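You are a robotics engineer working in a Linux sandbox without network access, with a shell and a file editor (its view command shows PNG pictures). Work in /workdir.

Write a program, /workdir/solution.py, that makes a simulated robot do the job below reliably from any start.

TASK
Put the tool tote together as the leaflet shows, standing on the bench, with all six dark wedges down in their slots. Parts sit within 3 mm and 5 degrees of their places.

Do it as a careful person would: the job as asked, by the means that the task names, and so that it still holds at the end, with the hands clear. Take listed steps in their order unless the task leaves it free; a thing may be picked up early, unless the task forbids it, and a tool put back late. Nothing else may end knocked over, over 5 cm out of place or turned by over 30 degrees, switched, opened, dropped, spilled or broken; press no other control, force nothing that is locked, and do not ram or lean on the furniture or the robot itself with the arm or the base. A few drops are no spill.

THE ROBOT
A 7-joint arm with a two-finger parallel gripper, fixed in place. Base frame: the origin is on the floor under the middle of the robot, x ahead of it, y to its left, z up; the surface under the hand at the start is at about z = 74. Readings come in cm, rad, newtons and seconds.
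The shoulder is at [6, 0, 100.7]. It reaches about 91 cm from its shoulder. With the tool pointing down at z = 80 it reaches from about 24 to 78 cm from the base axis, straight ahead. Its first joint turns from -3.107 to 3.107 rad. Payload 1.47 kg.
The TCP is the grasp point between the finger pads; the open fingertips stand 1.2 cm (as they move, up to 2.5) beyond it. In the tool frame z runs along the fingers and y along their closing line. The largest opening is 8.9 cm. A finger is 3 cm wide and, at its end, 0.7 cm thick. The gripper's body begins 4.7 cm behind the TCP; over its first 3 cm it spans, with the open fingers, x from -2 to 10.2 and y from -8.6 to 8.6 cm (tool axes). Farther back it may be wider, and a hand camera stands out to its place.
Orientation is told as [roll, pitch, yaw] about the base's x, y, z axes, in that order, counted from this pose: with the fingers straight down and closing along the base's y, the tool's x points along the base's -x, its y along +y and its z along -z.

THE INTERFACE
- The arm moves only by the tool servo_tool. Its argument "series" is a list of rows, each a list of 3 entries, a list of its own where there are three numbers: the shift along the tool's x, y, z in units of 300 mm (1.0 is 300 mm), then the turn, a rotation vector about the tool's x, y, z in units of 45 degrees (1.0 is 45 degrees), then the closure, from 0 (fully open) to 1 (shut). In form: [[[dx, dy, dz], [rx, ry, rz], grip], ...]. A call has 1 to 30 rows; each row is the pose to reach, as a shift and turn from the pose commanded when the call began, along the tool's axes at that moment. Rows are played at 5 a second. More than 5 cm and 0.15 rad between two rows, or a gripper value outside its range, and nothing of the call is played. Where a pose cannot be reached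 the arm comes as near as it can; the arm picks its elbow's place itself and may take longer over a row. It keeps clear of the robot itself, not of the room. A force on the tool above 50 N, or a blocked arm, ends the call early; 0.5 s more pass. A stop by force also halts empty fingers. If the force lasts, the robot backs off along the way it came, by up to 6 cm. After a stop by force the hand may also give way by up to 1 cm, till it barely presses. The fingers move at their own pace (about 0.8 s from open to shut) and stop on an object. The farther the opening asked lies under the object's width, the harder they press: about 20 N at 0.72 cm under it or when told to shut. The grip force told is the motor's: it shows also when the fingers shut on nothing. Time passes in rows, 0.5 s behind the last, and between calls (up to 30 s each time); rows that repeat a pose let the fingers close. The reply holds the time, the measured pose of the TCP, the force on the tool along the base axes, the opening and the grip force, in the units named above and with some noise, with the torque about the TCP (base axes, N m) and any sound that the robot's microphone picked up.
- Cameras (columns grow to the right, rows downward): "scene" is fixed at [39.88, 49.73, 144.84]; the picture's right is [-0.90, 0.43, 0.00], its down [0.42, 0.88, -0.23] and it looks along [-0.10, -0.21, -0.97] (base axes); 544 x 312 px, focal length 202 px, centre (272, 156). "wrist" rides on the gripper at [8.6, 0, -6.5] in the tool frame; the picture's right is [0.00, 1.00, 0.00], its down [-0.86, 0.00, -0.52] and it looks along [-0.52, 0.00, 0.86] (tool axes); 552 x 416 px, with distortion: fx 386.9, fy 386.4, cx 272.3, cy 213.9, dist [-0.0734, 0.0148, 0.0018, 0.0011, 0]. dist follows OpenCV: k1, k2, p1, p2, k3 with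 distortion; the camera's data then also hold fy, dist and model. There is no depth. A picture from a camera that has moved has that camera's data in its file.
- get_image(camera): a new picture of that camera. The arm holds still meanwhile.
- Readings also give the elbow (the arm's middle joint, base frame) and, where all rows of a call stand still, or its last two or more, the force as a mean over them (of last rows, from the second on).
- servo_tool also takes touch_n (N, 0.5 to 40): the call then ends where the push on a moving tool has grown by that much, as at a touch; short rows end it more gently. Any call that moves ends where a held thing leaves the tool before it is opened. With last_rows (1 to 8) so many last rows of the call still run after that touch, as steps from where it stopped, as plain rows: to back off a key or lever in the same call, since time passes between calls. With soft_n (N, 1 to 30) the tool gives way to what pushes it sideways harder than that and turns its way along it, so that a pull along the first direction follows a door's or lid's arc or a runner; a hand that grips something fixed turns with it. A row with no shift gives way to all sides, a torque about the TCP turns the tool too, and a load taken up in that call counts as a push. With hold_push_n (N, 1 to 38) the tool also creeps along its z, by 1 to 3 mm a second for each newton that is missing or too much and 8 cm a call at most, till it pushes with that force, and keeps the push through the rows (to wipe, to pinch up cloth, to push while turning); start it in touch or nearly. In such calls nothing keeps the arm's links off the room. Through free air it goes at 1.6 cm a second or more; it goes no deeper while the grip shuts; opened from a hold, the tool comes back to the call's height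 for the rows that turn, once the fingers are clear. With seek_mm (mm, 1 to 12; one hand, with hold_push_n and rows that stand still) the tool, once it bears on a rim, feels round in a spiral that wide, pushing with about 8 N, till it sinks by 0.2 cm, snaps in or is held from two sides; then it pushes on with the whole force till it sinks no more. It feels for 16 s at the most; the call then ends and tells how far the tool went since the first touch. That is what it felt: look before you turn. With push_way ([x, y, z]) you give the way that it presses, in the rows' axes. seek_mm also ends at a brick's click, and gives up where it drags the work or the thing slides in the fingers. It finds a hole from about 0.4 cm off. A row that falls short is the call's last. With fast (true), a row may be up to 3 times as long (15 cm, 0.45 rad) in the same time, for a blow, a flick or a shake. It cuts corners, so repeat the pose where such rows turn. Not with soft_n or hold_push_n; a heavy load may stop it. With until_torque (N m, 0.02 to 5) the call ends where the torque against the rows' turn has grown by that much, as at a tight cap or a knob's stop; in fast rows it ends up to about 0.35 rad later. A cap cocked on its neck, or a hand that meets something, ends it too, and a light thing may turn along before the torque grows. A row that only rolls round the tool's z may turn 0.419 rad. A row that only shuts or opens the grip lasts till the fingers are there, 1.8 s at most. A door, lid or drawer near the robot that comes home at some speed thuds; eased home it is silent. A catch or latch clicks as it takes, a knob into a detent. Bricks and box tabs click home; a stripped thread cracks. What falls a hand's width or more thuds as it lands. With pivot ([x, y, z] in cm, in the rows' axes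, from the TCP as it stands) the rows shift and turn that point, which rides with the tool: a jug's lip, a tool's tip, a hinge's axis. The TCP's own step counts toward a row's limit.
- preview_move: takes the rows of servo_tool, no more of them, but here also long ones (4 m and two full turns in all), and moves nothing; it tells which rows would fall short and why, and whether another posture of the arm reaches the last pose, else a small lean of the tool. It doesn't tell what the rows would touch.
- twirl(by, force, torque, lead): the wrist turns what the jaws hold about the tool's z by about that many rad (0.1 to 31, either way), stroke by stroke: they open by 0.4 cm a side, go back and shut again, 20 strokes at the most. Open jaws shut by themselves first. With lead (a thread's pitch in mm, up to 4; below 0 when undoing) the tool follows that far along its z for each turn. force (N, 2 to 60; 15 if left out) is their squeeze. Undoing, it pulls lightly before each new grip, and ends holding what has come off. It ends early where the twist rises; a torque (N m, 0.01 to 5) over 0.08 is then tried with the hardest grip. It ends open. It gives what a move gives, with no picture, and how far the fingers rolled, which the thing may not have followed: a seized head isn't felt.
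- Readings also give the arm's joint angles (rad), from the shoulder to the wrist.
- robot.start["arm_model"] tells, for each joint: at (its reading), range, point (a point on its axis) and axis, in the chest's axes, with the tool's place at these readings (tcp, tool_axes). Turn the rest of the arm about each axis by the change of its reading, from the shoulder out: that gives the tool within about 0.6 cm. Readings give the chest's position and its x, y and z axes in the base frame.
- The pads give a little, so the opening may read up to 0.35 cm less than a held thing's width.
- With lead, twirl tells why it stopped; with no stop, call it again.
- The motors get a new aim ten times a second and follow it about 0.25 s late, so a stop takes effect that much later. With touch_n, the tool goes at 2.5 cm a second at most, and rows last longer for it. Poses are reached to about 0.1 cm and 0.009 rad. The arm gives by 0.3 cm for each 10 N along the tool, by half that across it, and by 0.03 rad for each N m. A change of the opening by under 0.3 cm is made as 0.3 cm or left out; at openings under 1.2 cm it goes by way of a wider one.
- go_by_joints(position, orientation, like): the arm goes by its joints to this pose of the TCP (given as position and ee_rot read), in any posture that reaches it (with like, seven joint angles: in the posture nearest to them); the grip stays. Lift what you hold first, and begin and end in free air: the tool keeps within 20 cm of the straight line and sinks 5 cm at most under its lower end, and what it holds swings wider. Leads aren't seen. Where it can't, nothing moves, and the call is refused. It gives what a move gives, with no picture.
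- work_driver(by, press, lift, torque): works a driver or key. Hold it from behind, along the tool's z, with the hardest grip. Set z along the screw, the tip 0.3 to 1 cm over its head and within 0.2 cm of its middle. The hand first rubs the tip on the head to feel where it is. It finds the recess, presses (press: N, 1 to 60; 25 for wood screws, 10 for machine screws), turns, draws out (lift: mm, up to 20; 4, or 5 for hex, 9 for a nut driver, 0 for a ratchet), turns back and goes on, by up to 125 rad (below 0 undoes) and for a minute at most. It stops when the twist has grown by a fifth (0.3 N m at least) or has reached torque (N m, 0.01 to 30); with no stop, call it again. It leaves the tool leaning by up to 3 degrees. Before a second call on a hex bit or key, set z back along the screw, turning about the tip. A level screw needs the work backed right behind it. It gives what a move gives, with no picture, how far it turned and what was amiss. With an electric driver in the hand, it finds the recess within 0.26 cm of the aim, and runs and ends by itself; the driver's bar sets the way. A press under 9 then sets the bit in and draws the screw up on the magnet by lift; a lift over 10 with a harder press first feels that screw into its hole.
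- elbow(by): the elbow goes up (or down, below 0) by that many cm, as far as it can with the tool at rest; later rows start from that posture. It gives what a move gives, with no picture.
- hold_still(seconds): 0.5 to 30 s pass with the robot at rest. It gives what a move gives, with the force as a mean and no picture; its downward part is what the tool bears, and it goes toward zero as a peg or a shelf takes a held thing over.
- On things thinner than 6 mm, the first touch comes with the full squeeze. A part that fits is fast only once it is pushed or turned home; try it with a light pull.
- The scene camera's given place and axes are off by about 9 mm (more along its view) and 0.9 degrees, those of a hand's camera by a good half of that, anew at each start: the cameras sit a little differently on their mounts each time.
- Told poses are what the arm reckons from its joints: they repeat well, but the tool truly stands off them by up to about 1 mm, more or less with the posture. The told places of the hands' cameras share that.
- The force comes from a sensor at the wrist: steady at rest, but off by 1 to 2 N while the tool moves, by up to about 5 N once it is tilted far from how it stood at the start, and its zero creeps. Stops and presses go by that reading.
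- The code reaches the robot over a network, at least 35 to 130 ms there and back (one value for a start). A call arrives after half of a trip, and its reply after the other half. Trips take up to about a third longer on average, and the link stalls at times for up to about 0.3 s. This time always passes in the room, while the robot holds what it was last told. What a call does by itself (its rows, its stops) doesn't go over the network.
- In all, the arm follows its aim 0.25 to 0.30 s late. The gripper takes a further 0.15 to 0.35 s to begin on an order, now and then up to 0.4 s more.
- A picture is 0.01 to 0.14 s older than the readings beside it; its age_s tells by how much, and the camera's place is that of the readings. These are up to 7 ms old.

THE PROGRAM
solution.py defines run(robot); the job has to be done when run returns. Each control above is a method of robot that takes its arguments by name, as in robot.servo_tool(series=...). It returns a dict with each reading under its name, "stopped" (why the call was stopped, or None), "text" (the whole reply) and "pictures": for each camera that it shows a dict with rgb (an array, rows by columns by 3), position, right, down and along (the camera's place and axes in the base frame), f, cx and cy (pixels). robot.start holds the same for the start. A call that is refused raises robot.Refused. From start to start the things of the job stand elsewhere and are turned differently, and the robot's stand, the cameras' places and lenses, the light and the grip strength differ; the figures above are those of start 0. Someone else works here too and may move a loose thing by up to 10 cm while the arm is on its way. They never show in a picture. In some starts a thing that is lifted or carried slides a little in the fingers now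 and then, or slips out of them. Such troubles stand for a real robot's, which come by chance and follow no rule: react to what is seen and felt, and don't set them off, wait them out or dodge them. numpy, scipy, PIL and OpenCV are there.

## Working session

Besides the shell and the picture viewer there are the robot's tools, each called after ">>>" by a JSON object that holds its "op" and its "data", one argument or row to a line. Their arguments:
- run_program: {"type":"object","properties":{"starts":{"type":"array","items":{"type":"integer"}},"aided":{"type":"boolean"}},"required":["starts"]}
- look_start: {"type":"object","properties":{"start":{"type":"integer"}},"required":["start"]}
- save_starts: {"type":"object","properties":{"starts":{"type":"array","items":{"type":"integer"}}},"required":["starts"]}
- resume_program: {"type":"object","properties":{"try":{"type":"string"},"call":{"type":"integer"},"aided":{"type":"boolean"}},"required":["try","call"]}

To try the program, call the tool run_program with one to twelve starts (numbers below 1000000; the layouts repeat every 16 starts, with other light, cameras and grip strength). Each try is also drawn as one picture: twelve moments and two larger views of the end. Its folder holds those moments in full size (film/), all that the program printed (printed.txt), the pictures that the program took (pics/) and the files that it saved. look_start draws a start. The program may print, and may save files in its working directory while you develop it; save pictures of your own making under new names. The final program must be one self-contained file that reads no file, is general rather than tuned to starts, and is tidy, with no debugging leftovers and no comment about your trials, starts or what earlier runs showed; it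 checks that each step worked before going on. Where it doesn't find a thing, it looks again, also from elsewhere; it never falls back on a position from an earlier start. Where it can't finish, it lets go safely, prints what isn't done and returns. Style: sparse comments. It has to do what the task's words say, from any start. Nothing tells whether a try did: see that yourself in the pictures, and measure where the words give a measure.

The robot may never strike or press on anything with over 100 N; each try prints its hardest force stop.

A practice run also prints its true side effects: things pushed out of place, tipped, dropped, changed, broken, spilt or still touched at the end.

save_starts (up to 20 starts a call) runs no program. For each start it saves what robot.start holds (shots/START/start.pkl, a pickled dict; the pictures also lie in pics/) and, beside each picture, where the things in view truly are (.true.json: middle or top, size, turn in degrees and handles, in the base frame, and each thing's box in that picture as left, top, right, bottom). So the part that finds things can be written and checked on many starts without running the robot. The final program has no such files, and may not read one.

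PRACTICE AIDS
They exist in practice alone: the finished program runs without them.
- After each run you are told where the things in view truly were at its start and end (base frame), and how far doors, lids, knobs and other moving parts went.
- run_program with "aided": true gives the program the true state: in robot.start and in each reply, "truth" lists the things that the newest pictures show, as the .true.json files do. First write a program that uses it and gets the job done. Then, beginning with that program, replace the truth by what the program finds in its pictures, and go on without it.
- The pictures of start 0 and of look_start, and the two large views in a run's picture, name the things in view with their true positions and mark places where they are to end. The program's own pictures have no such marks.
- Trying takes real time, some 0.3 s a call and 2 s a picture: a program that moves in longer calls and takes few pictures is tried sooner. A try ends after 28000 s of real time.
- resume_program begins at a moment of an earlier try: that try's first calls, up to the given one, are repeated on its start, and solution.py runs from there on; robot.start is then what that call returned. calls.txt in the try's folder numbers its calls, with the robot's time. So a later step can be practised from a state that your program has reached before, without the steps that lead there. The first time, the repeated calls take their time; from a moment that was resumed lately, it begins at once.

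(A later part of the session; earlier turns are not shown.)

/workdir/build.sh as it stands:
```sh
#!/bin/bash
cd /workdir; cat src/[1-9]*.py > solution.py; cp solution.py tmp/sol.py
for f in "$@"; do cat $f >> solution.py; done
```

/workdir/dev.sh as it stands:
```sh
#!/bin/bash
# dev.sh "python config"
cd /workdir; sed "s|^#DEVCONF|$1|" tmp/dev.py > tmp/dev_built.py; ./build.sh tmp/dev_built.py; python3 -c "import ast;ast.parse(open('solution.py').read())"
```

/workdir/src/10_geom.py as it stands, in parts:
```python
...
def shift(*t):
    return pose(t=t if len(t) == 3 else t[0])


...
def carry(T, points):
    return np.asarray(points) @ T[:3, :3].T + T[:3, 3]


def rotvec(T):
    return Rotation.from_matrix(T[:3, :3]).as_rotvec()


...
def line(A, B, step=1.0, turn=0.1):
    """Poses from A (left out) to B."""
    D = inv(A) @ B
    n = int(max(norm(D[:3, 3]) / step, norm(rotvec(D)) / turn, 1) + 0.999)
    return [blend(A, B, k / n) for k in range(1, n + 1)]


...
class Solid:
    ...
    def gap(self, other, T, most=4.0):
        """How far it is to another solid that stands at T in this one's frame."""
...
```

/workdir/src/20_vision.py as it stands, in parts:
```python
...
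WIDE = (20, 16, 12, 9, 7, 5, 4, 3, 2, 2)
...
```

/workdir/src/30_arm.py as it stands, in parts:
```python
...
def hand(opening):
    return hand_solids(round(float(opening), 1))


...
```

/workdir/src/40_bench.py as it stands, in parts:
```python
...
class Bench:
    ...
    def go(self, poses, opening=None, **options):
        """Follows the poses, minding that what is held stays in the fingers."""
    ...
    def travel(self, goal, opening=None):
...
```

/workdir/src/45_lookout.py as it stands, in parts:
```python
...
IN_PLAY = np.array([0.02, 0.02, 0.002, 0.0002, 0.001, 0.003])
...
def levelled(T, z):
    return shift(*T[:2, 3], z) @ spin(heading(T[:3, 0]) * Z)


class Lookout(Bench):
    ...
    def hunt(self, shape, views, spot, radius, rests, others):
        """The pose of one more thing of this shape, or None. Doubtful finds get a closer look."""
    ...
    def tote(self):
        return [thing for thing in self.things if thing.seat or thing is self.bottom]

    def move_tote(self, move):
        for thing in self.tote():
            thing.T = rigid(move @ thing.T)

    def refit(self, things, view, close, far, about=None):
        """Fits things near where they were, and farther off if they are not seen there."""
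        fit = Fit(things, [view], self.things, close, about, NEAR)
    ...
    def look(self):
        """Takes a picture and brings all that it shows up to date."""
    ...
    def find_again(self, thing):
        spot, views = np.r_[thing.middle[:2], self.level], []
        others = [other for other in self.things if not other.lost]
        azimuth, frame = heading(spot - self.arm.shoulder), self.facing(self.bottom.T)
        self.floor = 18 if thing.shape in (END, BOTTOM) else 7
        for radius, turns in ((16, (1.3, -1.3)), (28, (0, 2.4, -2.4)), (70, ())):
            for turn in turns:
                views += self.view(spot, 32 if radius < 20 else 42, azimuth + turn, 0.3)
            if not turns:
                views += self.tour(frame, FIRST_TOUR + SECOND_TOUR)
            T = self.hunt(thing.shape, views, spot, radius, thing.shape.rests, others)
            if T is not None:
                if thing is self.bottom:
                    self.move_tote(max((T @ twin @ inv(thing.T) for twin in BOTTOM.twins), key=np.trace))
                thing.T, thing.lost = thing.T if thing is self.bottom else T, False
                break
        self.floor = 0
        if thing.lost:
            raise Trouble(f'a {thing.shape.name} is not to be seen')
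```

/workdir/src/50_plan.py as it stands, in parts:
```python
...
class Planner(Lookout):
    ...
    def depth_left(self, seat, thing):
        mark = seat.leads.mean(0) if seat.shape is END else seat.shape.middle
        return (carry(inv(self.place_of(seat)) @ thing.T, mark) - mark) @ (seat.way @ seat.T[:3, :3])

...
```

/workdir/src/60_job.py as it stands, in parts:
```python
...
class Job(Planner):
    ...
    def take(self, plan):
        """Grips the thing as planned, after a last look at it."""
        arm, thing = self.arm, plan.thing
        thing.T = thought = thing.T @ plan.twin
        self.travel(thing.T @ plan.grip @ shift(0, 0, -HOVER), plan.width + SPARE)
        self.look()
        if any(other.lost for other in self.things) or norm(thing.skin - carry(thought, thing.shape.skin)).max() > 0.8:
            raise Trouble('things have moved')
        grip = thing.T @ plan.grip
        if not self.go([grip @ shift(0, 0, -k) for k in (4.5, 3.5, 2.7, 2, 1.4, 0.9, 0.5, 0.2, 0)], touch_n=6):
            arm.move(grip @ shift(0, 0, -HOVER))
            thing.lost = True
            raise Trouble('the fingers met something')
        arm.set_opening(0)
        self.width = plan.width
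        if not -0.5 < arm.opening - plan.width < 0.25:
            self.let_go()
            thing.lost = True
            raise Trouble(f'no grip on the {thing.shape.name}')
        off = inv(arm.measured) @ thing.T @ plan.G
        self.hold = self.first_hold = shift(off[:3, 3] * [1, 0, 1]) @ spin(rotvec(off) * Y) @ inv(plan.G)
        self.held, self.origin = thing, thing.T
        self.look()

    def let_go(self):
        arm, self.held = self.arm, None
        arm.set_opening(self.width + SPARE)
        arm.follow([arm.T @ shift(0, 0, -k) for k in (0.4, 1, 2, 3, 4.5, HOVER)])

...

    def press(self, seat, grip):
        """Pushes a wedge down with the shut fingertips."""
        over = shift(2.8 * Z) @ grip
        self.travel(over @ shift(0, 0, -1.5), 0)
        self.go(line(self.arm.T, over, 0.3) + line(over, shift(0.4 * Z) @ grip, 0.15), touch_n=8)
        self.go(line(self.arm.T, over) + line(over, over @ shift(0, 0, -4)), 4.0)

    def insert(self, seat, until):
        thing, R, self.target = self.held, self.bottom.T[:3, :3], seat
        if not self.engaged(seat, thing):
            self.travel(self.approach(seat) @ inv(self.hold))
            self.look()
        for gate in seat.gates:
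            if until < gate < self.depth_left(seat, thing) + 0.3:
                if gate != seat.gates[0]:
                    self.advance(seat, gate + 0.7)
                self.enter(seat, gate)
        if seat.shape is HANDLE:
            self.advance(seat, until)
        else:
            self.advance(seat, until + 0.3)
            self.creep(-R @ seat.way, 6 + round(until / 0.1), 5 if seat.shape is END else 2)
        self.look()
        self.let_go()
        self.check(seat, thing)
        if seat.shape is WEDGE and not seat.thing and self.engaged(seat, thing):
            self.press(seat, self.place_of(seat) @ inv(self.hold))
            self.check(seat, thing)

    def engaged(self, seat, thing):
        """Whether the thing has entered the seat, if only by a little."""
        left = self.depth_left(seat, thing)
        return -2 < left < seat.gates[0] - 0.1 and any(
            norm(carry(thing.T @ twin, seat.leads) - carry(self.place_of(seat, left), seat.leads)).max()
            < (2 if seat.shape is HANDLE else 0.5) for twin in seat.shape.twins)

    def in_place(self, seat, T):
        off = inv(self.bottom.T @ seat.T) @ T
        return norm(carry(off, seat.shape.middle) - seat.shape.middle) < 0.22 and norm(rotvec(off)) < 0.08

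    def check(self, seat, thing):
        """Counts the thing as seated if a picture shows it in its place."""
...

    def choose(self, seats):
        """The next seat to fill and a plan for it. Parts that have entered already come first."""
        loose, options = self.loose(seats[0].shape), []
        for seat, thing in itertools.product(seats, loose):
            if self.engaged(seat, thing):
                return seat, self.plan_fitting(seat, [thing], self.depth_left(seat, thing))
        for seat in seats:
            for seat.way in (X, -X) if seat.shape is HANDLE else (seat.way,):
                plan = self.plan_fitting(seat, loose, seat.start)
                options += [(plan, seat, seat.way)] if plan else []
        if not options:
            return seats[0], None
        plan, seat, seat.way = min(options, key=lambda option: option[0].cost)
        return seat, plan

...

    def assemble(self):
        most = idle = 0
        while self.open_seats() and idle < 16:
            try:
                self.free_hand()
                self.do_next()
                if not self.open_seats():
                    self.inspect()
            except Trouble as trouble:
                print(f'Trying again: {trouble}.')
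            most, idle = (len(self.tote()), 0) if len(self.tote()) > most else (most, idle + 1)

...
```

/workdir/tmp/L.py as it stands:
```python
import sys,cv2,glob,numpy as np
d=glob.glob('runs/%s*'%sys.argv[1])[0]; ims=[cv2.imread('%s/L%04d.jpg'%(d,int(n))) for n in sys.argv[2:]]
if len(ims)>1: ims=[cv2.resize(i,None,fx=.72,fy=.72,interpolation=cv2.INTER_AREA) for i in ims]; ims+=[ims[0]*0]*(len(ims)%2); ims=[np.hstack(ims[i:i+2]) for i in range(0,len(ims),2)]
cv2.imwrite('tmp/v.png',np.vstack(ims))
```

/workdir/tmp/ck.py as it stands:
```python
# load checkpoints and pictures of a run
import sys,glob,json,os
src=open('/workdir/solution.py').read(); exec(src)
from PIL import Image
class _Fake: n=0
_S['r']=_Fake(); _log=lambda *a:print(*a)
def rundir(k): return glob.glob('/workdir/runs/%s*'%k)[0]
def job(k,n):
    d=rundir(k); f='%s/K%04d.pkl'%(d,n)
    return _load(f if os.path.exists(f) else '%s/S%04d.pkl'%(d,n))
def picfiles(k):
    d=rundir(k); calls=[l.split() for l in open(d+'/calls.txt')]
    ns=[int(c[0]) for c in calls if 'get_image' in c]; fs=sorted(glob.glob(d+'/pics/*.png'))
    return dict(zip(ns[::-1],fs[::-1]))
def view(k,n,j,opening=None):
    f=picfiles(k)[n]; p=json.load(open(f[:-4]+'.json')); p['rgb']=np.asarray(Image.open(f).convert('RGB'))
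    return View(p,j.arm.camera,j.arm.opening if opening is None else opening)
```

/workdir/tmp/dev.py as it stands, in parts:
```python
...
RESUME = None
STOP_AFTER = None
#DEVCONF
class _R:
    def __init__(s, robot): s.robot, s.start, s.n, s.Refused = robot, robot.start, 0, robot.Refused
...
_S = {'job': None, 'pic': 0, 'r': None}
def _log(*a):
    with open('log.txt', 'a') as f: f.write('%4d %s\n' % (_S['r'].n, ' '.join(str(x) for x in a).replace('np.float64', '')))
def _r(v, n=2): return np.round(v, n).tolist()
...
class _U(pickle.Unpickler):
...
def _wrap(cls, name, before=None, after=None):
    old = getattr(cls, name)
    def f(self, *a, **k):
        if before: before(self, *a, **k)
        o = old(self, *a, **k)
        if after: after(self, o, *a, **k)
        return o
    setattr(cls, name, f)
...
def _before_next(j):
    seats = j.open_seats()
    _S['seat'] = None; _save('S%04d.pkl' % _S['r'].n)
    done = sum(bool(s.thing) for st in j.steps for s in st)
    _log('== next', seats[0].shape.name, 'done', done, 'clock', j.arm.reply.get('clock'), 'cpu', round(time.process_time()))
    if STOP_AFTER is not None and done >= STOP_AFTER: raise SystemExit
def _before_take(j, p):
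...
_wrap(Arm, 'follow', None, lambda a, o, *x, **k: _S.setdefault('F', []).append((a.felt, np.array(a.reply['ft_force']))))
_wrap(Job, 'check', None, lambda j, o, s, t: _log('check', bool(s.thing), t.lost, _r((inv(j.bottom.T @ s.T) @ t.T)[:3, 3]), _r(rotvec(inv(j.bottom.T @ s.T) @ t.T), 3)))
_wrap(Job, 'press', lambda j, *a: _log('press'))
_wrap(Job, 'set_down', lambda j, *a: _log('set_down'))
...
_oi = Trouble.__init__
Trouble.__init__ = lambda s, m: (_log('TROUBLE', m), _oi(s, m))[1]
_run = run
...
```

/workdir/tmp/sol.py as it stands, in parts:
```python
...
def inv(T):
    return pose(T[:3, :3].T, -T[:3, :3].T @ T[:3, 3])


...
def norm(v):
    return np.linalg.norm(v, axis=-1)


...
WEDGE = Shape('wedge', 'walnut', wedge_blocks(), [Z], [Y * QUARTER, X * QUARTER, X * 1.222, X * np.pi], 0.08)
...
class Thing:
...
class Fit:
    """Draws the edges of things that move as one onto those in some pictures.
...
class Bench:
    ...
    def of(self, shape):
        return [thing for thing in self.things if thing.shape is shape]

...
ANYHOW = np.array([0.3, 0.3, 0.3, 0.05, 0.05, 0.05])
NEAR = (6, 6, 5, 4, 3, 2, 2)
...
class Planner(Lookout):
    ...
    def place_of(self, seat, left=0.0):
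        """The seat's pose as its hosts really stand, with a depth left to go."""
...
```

View /workdir/tmp/v.png

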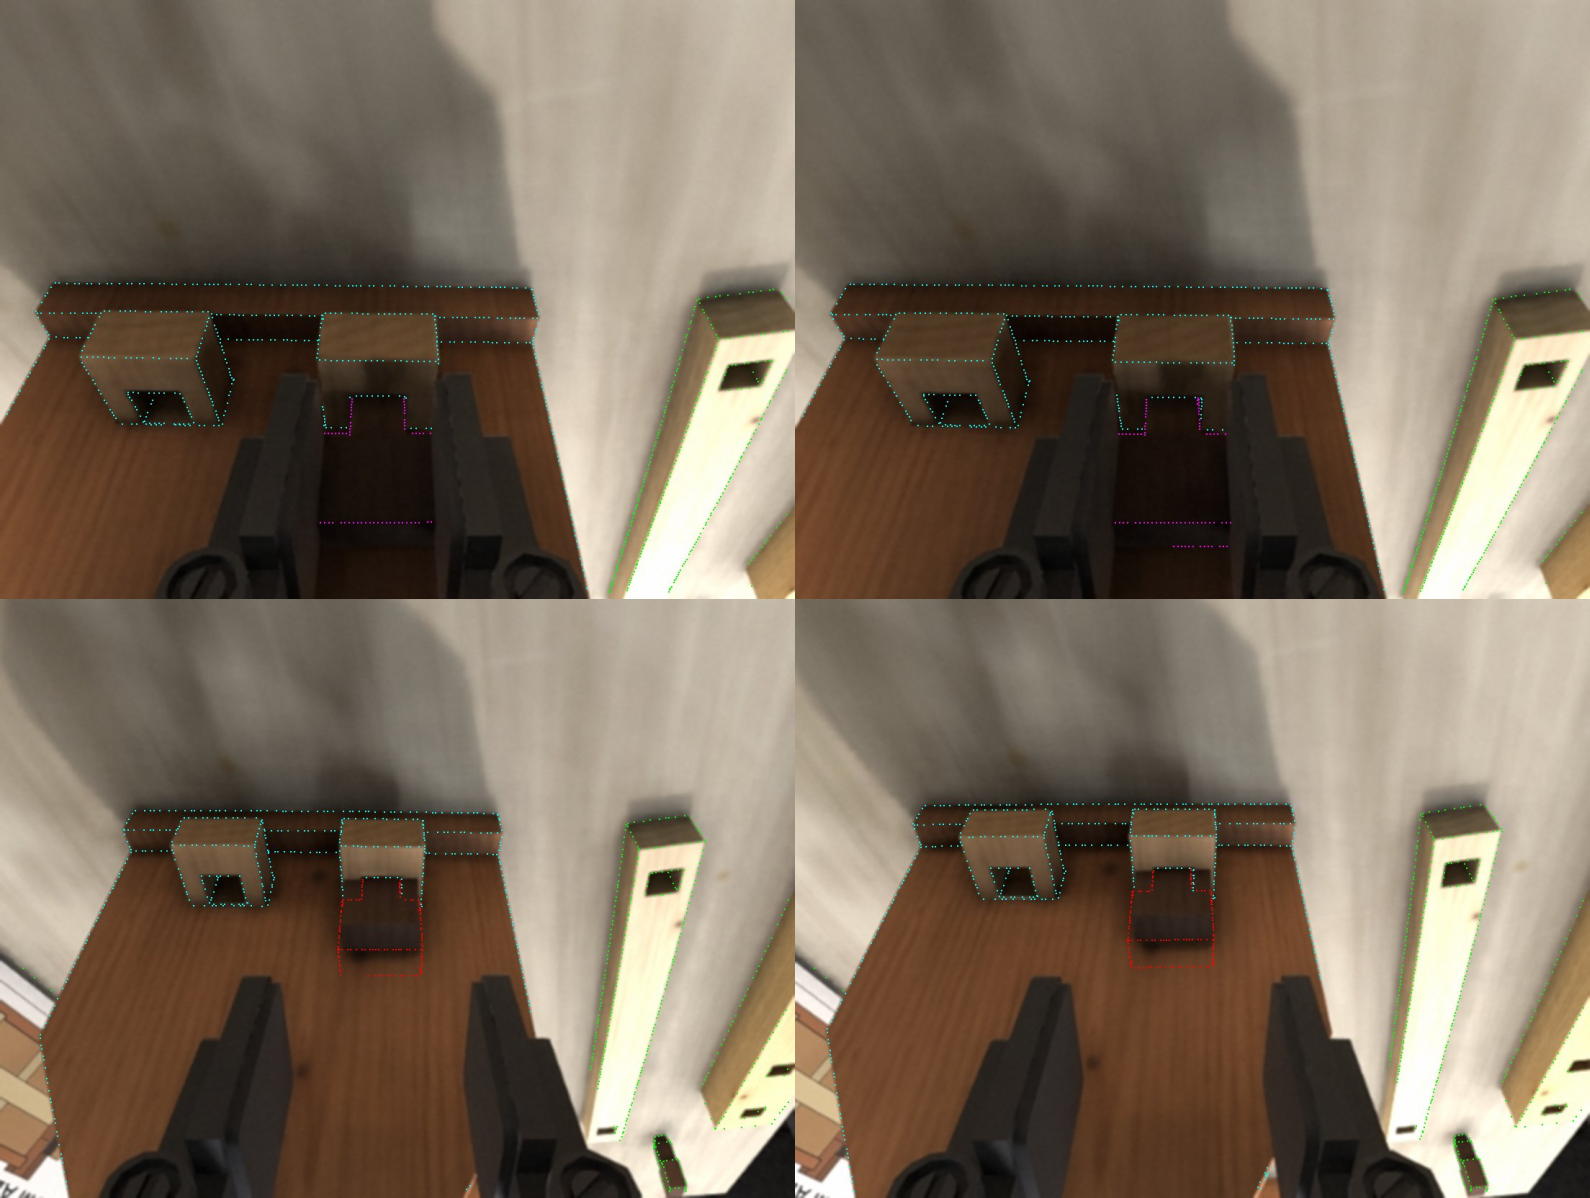

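```bash
cd /workdir && grep -v creep runs/020_start11/log.txt | sed -n '/ 258 check/,$p' | head -32 | cut -c1-200; cat > tmp/t24.py <<'E'
exec(open('tmp/ck.py').read())
for run,ns in (('020_start12',(189,193)),('020_start11',(258,262))):
    for n in ns:
        j=job(run,n); v=view(run,n,j); seat=j.target
        w=min(j.of(WEDGE),key=lambda t:norm(t.middle-j.place_of(seat)[:3,3]))
        for left in (0,.2,.4,.7,1):
            w.T=j.place_of(seat,left); f=Fit([w],[v],j.things,ANYHOW/10,spans=NEAR); f2=Fit([w],[v],j.things,ANYHOW/100,spans=(2,2))
            print(run,n,left,round(f.score,2),f.count,round(f.total),_r((inv(j.place_of(seat))@f.T)[:3,3]),'fixed',round(f2.score,2),round(f2.total))
        print('  other slot', [round(Fit([Thing(WEDGE,j.place_of(s))],[v],[t for t in j.things if t is not w],ANYHOW/10,spans=NEAR).score,2) for s in j.steps[1]])
E
python3 tmp/t24.py
```

```text
 258 check False False [0.23, -0.0, 0.24] [-0.007, 0.029, 0.012]
 258 press
 260   ! servo_tool stopped in row 16: the force on the tool changed by as much as was asked; the commanded pose now lies on the row's line, as far along as the tool got []
 262 look  tote 0.90/181 [41.48, 33.09, 73.92] 
 262 check False False [0.22, -0.03, 0.22] [-0.008, 0.03, 0.012]
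 262 == next wedge done 2 clock 453.1 cpu 65
 262 take wedge [47.9, 22.2, 78.0] G [1.66, 0.0, 4.77] tilt 0.29 w 2.4 goal 0.7
 264 look  tote 0.90/161 [41.47, 33.07, 73.9] 
 265   ! servo_tool stopped in row 9: the force on the tool changed by as much as was asked; the commanded pose now lies on the row's line, as far along as the tool got []
 266 TROUBLE the fingers met something
 266 == next wedge done 2 clock 460.9 cpu 65
 266 find wedge [47.9, 22.2, 78.0]
 314 TROUBLE a wedge is not to be seen
 314 == next wedge done 2 clock 586.3 cpu 85
 314 find wedge [47.9, 22.2, 78.0]
 364 TROUBLE a wedge is not to be seen
 364 == next wedge done 2 clock 732.7 cpu 106
 364 find wedge [47.9, 22.2, 78.0]
 416 TROUBLE a wedge is not to be seen
 416 == next wedge done 2 clock 883.4 cpu 124
 416 find wedge [47.9, 22.2, 78.0]
 466 TROUBLE a wedge is not to be seen
 466 == next wedge done 2 clock 1027.7 cpu 142
 466 find wedge [47.9, 22.2, 78.0]
 516 TROUBLE a wedge is not to be seen
 516 == next wedge done 2 clock 1172.7 cpu 157
 516 find wedge [47.9, 22.2, 78.0]
 568 TROUBLE a wedge is not to be seen
 568 == next wedge done 2 clock 1317.0 cpu 172
 568 find wedge [47.9, 22.2, 78.0]
 620 TROUBLE a wedge is not to be seen
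 620 == next wedge done 2 clock 1462.9 cpu 188
020_start12 189 0 0.0 0 0 [0.0, 0.0, 0.0] fixed 0.0 0
020_start12 189 0.2 0.0 0 0 [-0.0, 0.0, 0.2] fixed 0.0 0
020_start12 189 0.4 0.0 0 0 [0.0, 0.0, 0.4] fixed 0.0 0
020_start12 189 0.7 0.0 0 0 [-0.0, 0.0, 0.7] fixed 0.0 0
020_start12 189 1 0.0 0 0 [-0.0, 0.0, 1.0] fixed 0.0 0
  other slot [np.float64(0.0), np.float64(0.0), np.float64(0.0), np.float64(0.0)]
020_start12 193 0 0.0 0 0 [0.0, 0.0, 0.0] fixed 0.0 0
020_start12 193 0.2 0.0 0 0 [-0.0, 0.0, 0.2] fixed 0.0 0
020_start12 193 0.4 0.0 0 0 [-0.0, 0.0, 0.4] fixed 0.0 0
020_start12 193 0.7 0.0 0 0 [0.0, 0.0, 0.7] fixed 0.0 0
020_start12 193 1 0.0 0 0 [0.0, 0.0, 1.0] fixed 0.0 0
  other slot [np.float64(0.0), np.float64(0.0), np.float64(0.0), np.float64(0.0)]
020_start11 258 0 0.0 0 0 [0.0, 0.0, 0.0] fixed 0.0 0
020_start11 258 0.2 0.0 0 0 [0.0, 0.0, 0.2] fixed 0.0 0
020_start11 258 0.4 0.0 0 0 [0.0, 0.0, 0.4] fixed 0.0 0
020_start11 258 0.7 0.0 0 0 [0.0, 0.0, 0.7] fixed 0.0 0
020_start11 258 1 0.0 0 0 [0.0, 0.0, 1.0] fixed 0.0 0
  other slot [np.float64(0.0), np.float64(0.16), np.float64(0.0), np.float64(0.0)]
020_start11 262 0 0.0 0 0 [0.0, 0.0, 0.0] fixed 0.0 0
020_start11 262 0.2 0.0 0 0 [-0.0, 0.0, 0.2] fixed 0.0 0
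020_start11 262 0.4 0.0 0 0 [-0.0, 0.0, 0.4] fixed 0.0 0
020_start11 262 0.7 0.0 0 0 [-0.0, 0.0, 0.7] fixed 0.0 0
020_start11 262 1 0.0 0 0 [-0.0, 0.0, 1.0] fixed 0.0 0
  other slot [np.float64(0.0), np.float64(0.15), np.float64(0.0), np.float64(0.0)]
```

```bash
cd /workdir && ls runs/020_start12/pics | wc -l; grep -c get_image runs/020_start12/calls.txt; ls runs/020_start12/pics | head -4; ls runs/020_start12/pics | tail -4; du -sh runs; df -h /workdir | tail -1; tail -2 runs/020_start12/calls.txt; cat runs/020_start12/pics/005_wrist.json
```

```text
734
365
000_scene.json
000_scene.png
000_wrist.json
000_wrist.png
996_wrist.json
996_wrist.png
998_wrist.json
998_wrist.png
685M	runs
/dev/vda        252G  2.2G   79G   3% /
1000 2737.6 s get_image
1001 2754.9 s servo_toolcat: runs/020_start12/pics/005_wrist.json: No such file or directory
```

```bash
cd /workdir && python3 - <<'E'
s=open('tmp/ck.py').read()
a=s.index('def picfiles'); b=s.index('def view')
s=s[:a]+'''def picfiles(k):
    return {int(os.path.basename(f).split('_')[0]):f for f in glob.glob(rundir(k)+'/pics/*_wrist.png')}
'''+s[b:]
open('tmp/ck.py','w').write(s)
E
ls runs/020_start12/pics/18*; python3 tmp/t24.py | sed 's/np.float64//g'
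```

```text
runs/020_start12/pics/183_wrist.json
runs/020_start12/pics/183_wrist.png
runs/020_start12/pics/186_wrist.json
runs/020_start12/pics/186_wrist.pngTraceback (most recent call last):
  File "/workdir/tmp/t24.py", line 4, in <module>
    j=job(run,n); v=view(run,n,j); seat=j.target
                    ~~~~^^^^^^^^^
  File "<string>", line 14, in view
KeyError: 189
```

```bash
cd /workdir && sed -n 178,195p runs/020_start12/calls.txt; ls runs/020_start12/pics | grep png | tr '\n' ' ' | cut -c1-1200; cat runs/020_start12/pics/183_wrist.json
```

```text
178 325.1 s servo_tool
179 326.6 s servo_tool
180 326.6 s get_image
181 328.4 s servo_tool
182 328.4 s get_image
183 330.1 s servo_tool
184 331.5 s servo_tool
185 332.9 s servo_tool
186 332.9 s get_image
187 335.6 s servo_tool
188 337.4 s servo_tool
189 337.4 s get_image
190 339.6 s servo_tool
191 343.2 s servo_tool
192 344.8 s servo_tool
193 344.9 s get_image
194 350.5 s servo_tool
195 350.5 s get_image
000_scene.png 000_wrist.png 002_scene.png 006_wrist.png 009_wrist.png 011_wrist.png 014_wrist.png 016_wrist.png 020_wrist.png 024_wrist.png 028_wrist.png 031_wrist.png 033_wrist.png 036_wrist.png 040_wrist.png 044_wrist.png 048_wrist.png 050_wrist.png 064_wrist.png 068_wrist.png 071_wrist.png 075_wrist.png 081_wrist.png 086_wrist.png 091_wrist.png 095_wrist.png 1000_wrist.png 1002_wrist.png 1004_wrist.png 1006_wrist.png 1009_wrist.png 1012_wrist.png 1016_wrist.png 1019_wrist.png 101_wrist.png 1022_wrist.png 1026_wrist.png 1029_wrist.png 1031_wrist.png 1034_wrist.png 1037_wrist.png 1039_wrist.png 1041_wrist.png 1043_wrist.png 1046_wrist.png 1048_wrist.png 1051_wrist.png 1053_wrist.png 1055_wrist.png 1057_wrist.png 1059_wrist.png 1061_wrist.png 1064_wrist.png 1067_wrist.png 115_wrist.png 117_wrist.png 119_wrist.png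 128_wrist.png 131_wrist.png 135_wrist.png 138_wrist.png 142_wrist.png 147_wrist.png 153_wrist.png 157_wrist.png 170_wrist.png 172_wrist.png 174_wrist.png 183_wrist.png 186_wrist.png 190_wrist.png 193_wrist.png 196_wrist.png 199_wrist.png 208_wrist.png 210_wrist.png 215_wrist.png 218_wrist.png 222_wrist.png 225_wrist.png 228_wrist.png 233_wrist.png 235_wrist.png 237_wrist.p
{"position": [58.12, 32.75, 96.96], "right": [0.5521, -0.8337, 0.0033], "down": [-0.7166, -0.4726, 0.5129], "along": [-0.4262, -0.2855, -0.8584], "f": 386.9, "cx": 272.3, "cy": 213.9, "fy": 386.4, "dist": [-0.0734, 0.0148, 0.0018, 0.0011, 0], "model": "radial", "age_s": 0.023}
```

```bash
cd /workdir && python3 - <<'E'
s=open('tmp/ck.py').read()
a=s.index('def picfiles'); b=s.index('def view')
s=s[:a]+'''def picfiles(k):
    d=rundir(k); calls=[l.split() for l in open(d+'/calls.txt')]
    ns=[int(c[0]) for c in calls if 'get_image' in c]; fs=sorted(glob.glob(d+'/pics/*.png'),key=lambda f:int(os.path.basename(f).split('_')[0]))
    return dict(zip(ns[::-1],fs[::-1]))
'''+s[b:]
open('tmp/ck.py','w').write(s)
E
python3 tmp/t24.py | sed 's/np.float64//g'; python3 tmp/L.py 020_start11 255 258 262 264
```

```text
020_start12 189 0 0.57 70 51 [0.0, -0.01, -0.0] fixed 0.56 50
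020_start12 189 0.2 0.42 73 44 [0.0, -0.0, 0.2] fixed 0.43 45
020_start12 189 0.4 0.45 78 43 [0.01, -0.0, 0.38] fixed 0.39 37
020_start12 189 0.7 0.25 87 27 [0.0, 0.01, 0.7] fixed 0.23 23
020_start12 189 1 0.21 89 36 [0.0, 0.0, 1.0] fixed 0.19 33
  other slot [(0.0), (0.0), (0.57), (0.04)]
020_start12 193 0 0.58 72 52 [-0.0, -0.02, 0.0] fixed 0.49 44
020_start12 193 0.2 0.41 75 43 [0.0, -0.02, 0.2] fixed 0.35 42
020_start12 193 0.4 0.45 79 44 [0.02, -0.01, 0.38] fixed 0.37 38
020_start12 193 0.7 0.27 84 30 [0.0, 0.01, 0.7] fixed 0.25 26
020_start12 193 1 0.19 89 30 [-0.01, 0.01, 1.01] fixed 0.19 27
  other slot [(0.0), (0.0), (0.58), (0.04)]
020_start11 258 0 0.54 65 43 [0.0, 0.01, -0.0] fixed 0.48 38
020_start11 258 0.2 0.42 67 37 [0.0, 0.01, 0.2] fixed 0.37 34
020_start11 258 0.4 0.39 70 35 [0.01, 0.0, 0.39] fixed 0.34 30
020_start11 258 0.7 0.26 75 30 [-0.0, 0.0, 0.7] fixed 0.25 30
020_start11 258 1 0.19 78 25 [0.0, 0.01, 1.0] fixed 0.18 24
  other slot [(0.0), (0.0), (0.54), (0.03)]
020_start11 262 0 0.49 67 44 [0.0, 0.01, -0.0] fixed 0.46 41
020_start11 262 0.2 0.39 71 36 [0.0, 0.0, 0.2] fixed 0.39 36
020_start11 262 0.4 0.32 73 31 [0.0, -0.0, 0.4] fixed 0.32 32
020_start11 262 0.7 0.26 77 30 [0.0, 0.0, 0.7] fixed 0.25 29
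020_start11 262 1 0.19 80 29 [0.0, 0.01, 1.0] fixed 0.18 28
  other slot [(0.0), (0.0), (0.49), (0.03)]
```

View /workdir/tmp/v.png

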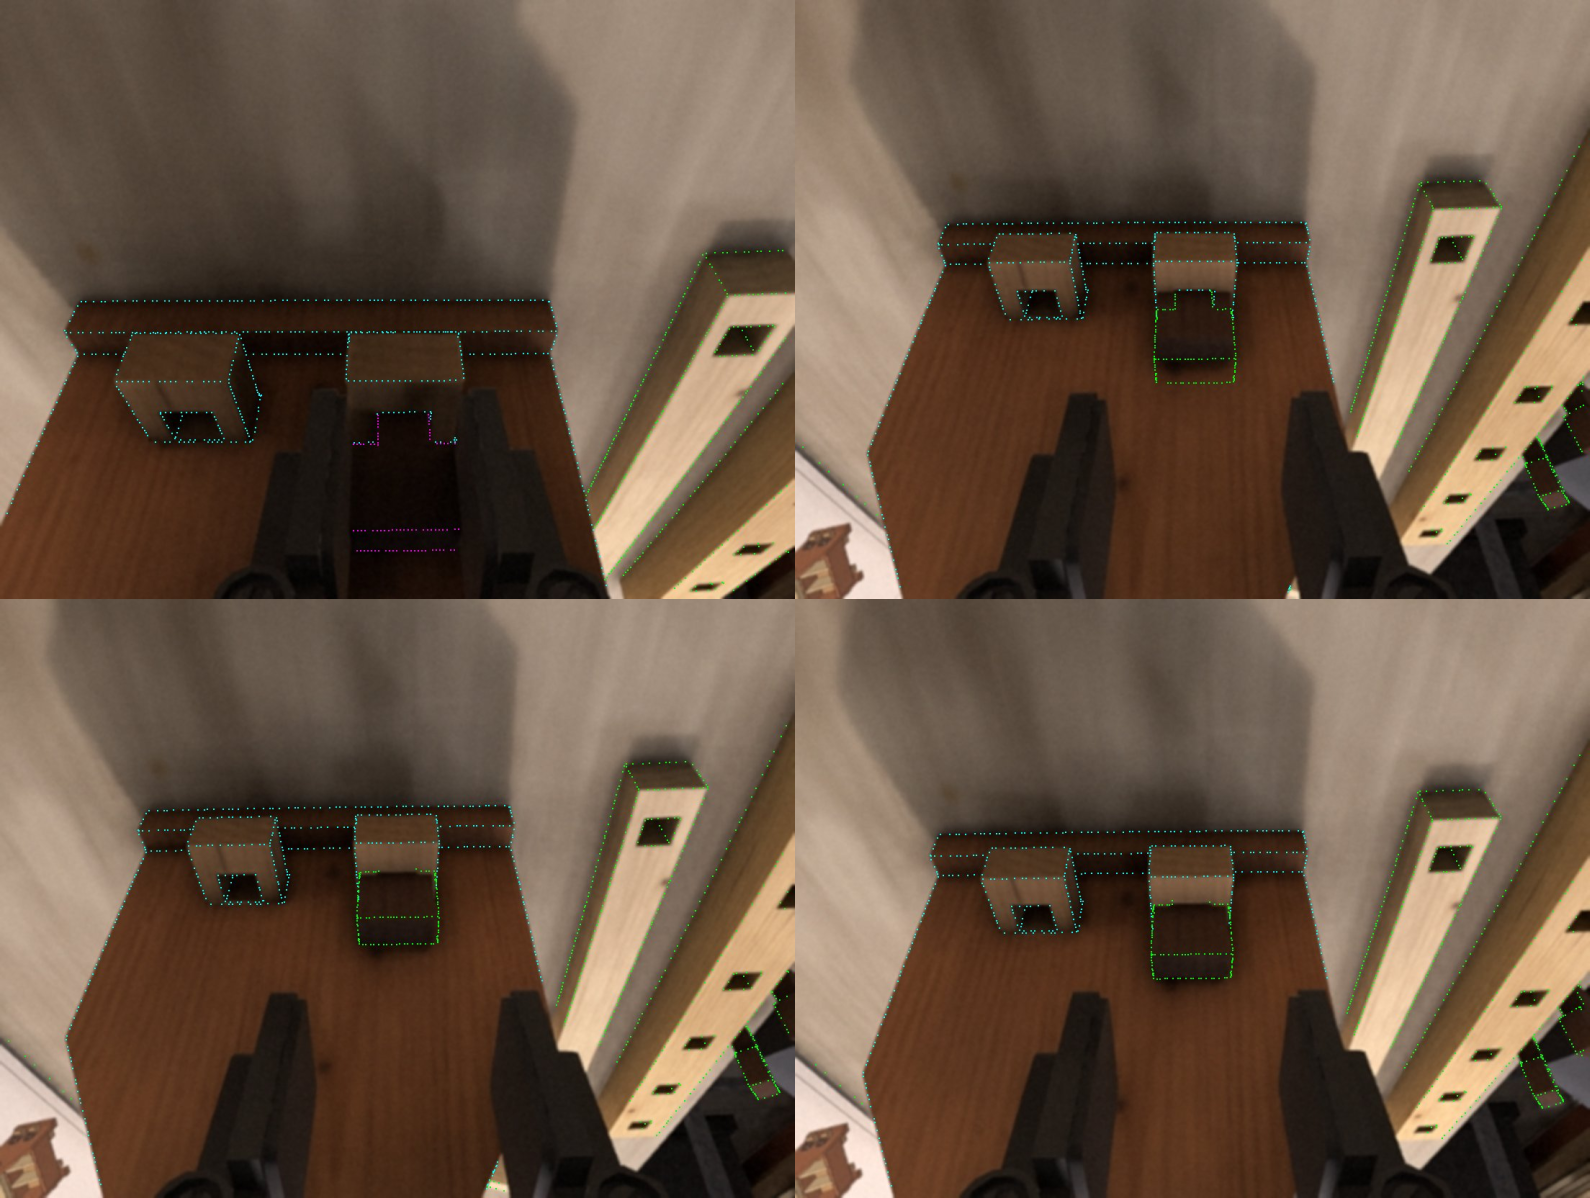

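```bash
cd /workdir && cat > tmp/ed.py <<'E'
def sub(f,a,b,n=1):
    s=open(f).read(); assert s.count(a)>=1,(f,a); open(f,'w').write(s.replace(a,b) if n==0 else s.replace(a,b,n))
def between(f,a,b,new):
    s=open(f).read(); i=s.index(a); k=s.index(b,i) if b else len(s); open(f,'w').write(s[:i]+new+s[k:])
G,V,A,B,L,P,J,D='src/10_geom.py','src/20_vision.py','src/30_arm.py','src/40_bench.py','src/45_lookout.py','src/50_plan.py','src/60_job.py','tmp/dev.py'
E
python3 - <<'E'
exec(open('tmp/ed.py').read())
between(J,"    def in_place(","    def choose(",'''    def check(self, seat, thing, views, highest):
        """Counts the thing as seated if the pictures show it in its place rather than short of it."""
        others = [other for other in self.things if other is not thing]
        fit = max((Fit([Thing(thing.shape, self.place_of(seat, left))], views, others, ANYHOW / 10, spans=NEAR)
                   for left in np.arange(0, max(0, min(highest, 2)) + 0.01, 0.25)), key=lambda f: f.score)
        for spread, spans in (ANYHOW / 10, NEAR), (ANYHOW, WIDE):
            free = Fit([thing], views, others, spread, spans=spans)
            fit = free if free.score > fit.score + 0.15 and free.total > fit.total else fit
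        off = inv(self.bottom.T @ seat.T) @ fit.T
        thing.T, thing.lost, seat.thing, thing.seat = fit.T, fit.score < 0.3, None, None
        middle = seat.shape.middle
        if not thing.lost and norm(carry(off, middle) - middle) < 0.22 and norm(rotvec(off)) < 0.08:
            thing.T, seat.thing, thing.seat = self.bottom.T @ seat.T @ levelled(off, 0), thing, seat

    def leave(self, seat):
        """Lets go of a part in its seat."""
        thing = self.held
        left = self.depth_left(seat, thing)
        self.let_go()
        self.check(seat, thing, [self.look()], left)
        if seat.shape is WEDGE and not seat.thing and self.engaged(seat, thing):
            left = self.press(seat)
            thing.T = self.place_of(seat, left)
            self.check(seat, thing, [self.look()], left)

''')
between(J,"    def press(","    def insert(",'''    def press(self, seat):
        """Pushes a wedge down with the shut fingertips. Returns how far it is felt to stand proud."""
        arm, grip = self.arm, self.place_of(seat) @ inv(self.hold)
        over = shift(3.2 * Z) @ grip
        self.travel(over @ shift(0, 0, -1.5), 0)
        self.go(line(arm.T, over, 0.3) + line(over, shift(0.4 * Z) @ grip, 0.15), touch_n=6)
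        proud = hand(0)[0].gap(WEDGE, inv(arm.measured) @ self.place_of(seat))
        self.go(line(arm.T, over) + line(over, over @ shift(0, 0, -3)), 4.0)
        return max(0, proud)

''')
between(J,"""        self.look()
        self.let_go()
        self.check(seat, thing)
        if seat.shape is WEDGE""","    def engaged(","""        self.look()
        self.leave(seat)

""")
sub(J,"""            self.let_go()
            self.check(seat, thing)
        elif thing:""","""            self.leave(seat)
        elif thing:""")
between(J,"""        for thing in self.tote():
            fit = Fit([thing], views, self.things, ANYHOW / 3""","    def assemble(","""        for thing in self.tote():
            if thing.seat and Fit([thing], views, self.things, IN_PLAY, spans=(2, 2)).count > 25:
                self.check(thing.seat, thing, views, 1.0)

""")
sub(L,"""            T = self.hunt(thing.shape, views, spot, radius, thing.shape.rests, others)
""","""            fit = Fit([thing], views, others, ANYHOW, spans=WIDE)
            T = fit.T if fit.score > 0.65 else self.hunt(thing.shape, views, spot, radius, thing.shape.rests, others)
""")
sub(D,"STOP_AFTER = None\n","STOP_AFTER = None\nMAX_TROUBLE = 2\n")
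sub(D,"    if STOP_AFTER is not None and","    if _S.get('troubles', 0) > MAX_TROUBLE: raise SystemExit\n    if STOP_AFTER is not None and")
sub(D,"(_log('TROUBLE', m), _oi(s, m))[1]","(_log('TROUBLE', m), _oi(s, m), _S.update(troubles=_S.get('troubles', 0) + (3 if 'not to be seen' in m else 1)))[1]")
sub(D,"lambda j, o, s, t: _log('check'","lambda j, o, s, t, *a: _log('check'")
sub(D,"_wrap(Job, 'press', lambda j, *a: _log('press'))","_wrap(Job, 'press', None, lambda j, o, *a: _log('pressed', _r(o)))")
E
./dev.sh "" && cat > tmp/t24.py <<'E'
exec(open('tmp/ck.py').read())
for run,ns in (('020_start12',(189,193)),('020_start11',(258,262))):
    for n in ns:
        j=job(run,n); v=view(run,n,j); seat=j.target
        w=min(j.of(WEDGE),key=lambda t:norm(t.middle-j.place_of(seat)[:3,3])); w.T=j.place_of(seat,.9)
        j.check(seat,w,[v],.9)
E
python3 tmp/t24.py; ls runs/020_start12/S0*|head -5
```

```text
check True False [0.0, -0.01, 0.0] [0.0, -0.0, 0.0]
check True False [-0.0, -0.02, 0.0] [-0.0, -0.0, -0.0]
check True False [0.0, 0.01, 0.0] [0.0, 0.0, -0.0]
check True False [0.0, 0.01, 0.0] [-0.0, 0.0, -0.0]
runs/020_start12/S0031.pkl
runs/020_start12/S0051.pkl
runs/020_start12/S0110.pkl
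runs/020_start12/S0160.pkl
runs/020_start12/S0193.pkl
```

```bash
cd /workdir && ./dev.sh "RESUME='/workdir/runs/020_start12/S0160.pkl'; MAX_TROUBLE=1"
```

```text
(no output)
```

>>> {"op": "resume_program", "data": {
  "try": "020_start12",
  "call": 160
}}

```text
start 12: the program ran to its end; ended at 982 s after 390 calls; force stops 0; side effects: none; picture: runs/021_start12/film.png
truly, at the start (base frame, cm): tote bottom middle [44.9, 37.1, 76.0], turned 123.0 degrees; tote end middle [25.6, 51.9, 82.2], turned -51.0 degrees; tote end middle [55.5, 13.3, 82.2], turned 125.0 degrees; grooved side middle [21.8, 54.9, 76.7], turned 45.0 degrees; grooved side middle [64.1, 10.9, 76.7], turned 43.0 degrees; tote divider middle [21.8, 64.0, 76.0], turned -135.0 degrees; tote divider middle [74.2, 2.4, 76.0], turned 180.0 degrees; handle bar middle [34.0, 30.9, 74.8], turned -52.0 degrees; tusk wedge middle [14.3, 38.6, 76.1], turned -133.0 degrees; tusk wedge middle [24.0, 17.5, 76.1], turned 175.0 degrees; tusk wedge middle [44.4, 15.3, 76.1], turned 126.0 degrees; tusk wedge middle [45.0, 1.4, 76.1], turned 143.0 degrees; tusk wedge middle [66.3, 19.5, 76.1], turned -77.0 degrees; tusk wedge middle [51.0, 0.6, 76.1], turned -144.0 degrees; key stand middle [29.1, 19.2, 75.4], turned -45.0 degrees
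truly, at the end (base frame, cm): tote bottom middle [44.0, 38.6, 76.0], turned 124.0 degrees; tote end middle [37.9, 47.6, 82.2], turned -56.0 degrees; tote end middle [50.1, 29.5, 82.3], turned 124.0 degrees; grooved side middle [39.2, 35.6, 79.3], turned -56.0 degrees; grooved side middle [48.6, 41.9, 79.3], turned 124.0 degrees; tote divider middle [42.0, 41.6, 80.0], turned 34.0 degrees; tote divider middle [45.8, 35.9, 80.0], turned -146.0 degrees; handle bar middle [57.2, 18.7, 87.0], turned -57.0 degrees; tusk wedge middle [35.1, 47.2, 77.9], turned -56.0 degrees; tusk wedge middle [24.0, 17.5, 76.1], turned 175.0 degrees; tusk wedge middle [39.3, 50.1, 77.9], turned 124.0 degrees; tusk wedge middle [51.0, 0.6, 76.1], turned -144.0 degrees; key stand middle [29.1, 19.2, 75.4], turned -45.0 degrees; leaflet middle [55.6, 58.6, 87.3], turned -37.0 degrees
Trying again: the fingers met something.
Trying again: the handle bar is stuck.
seated 10 cpu 73
```

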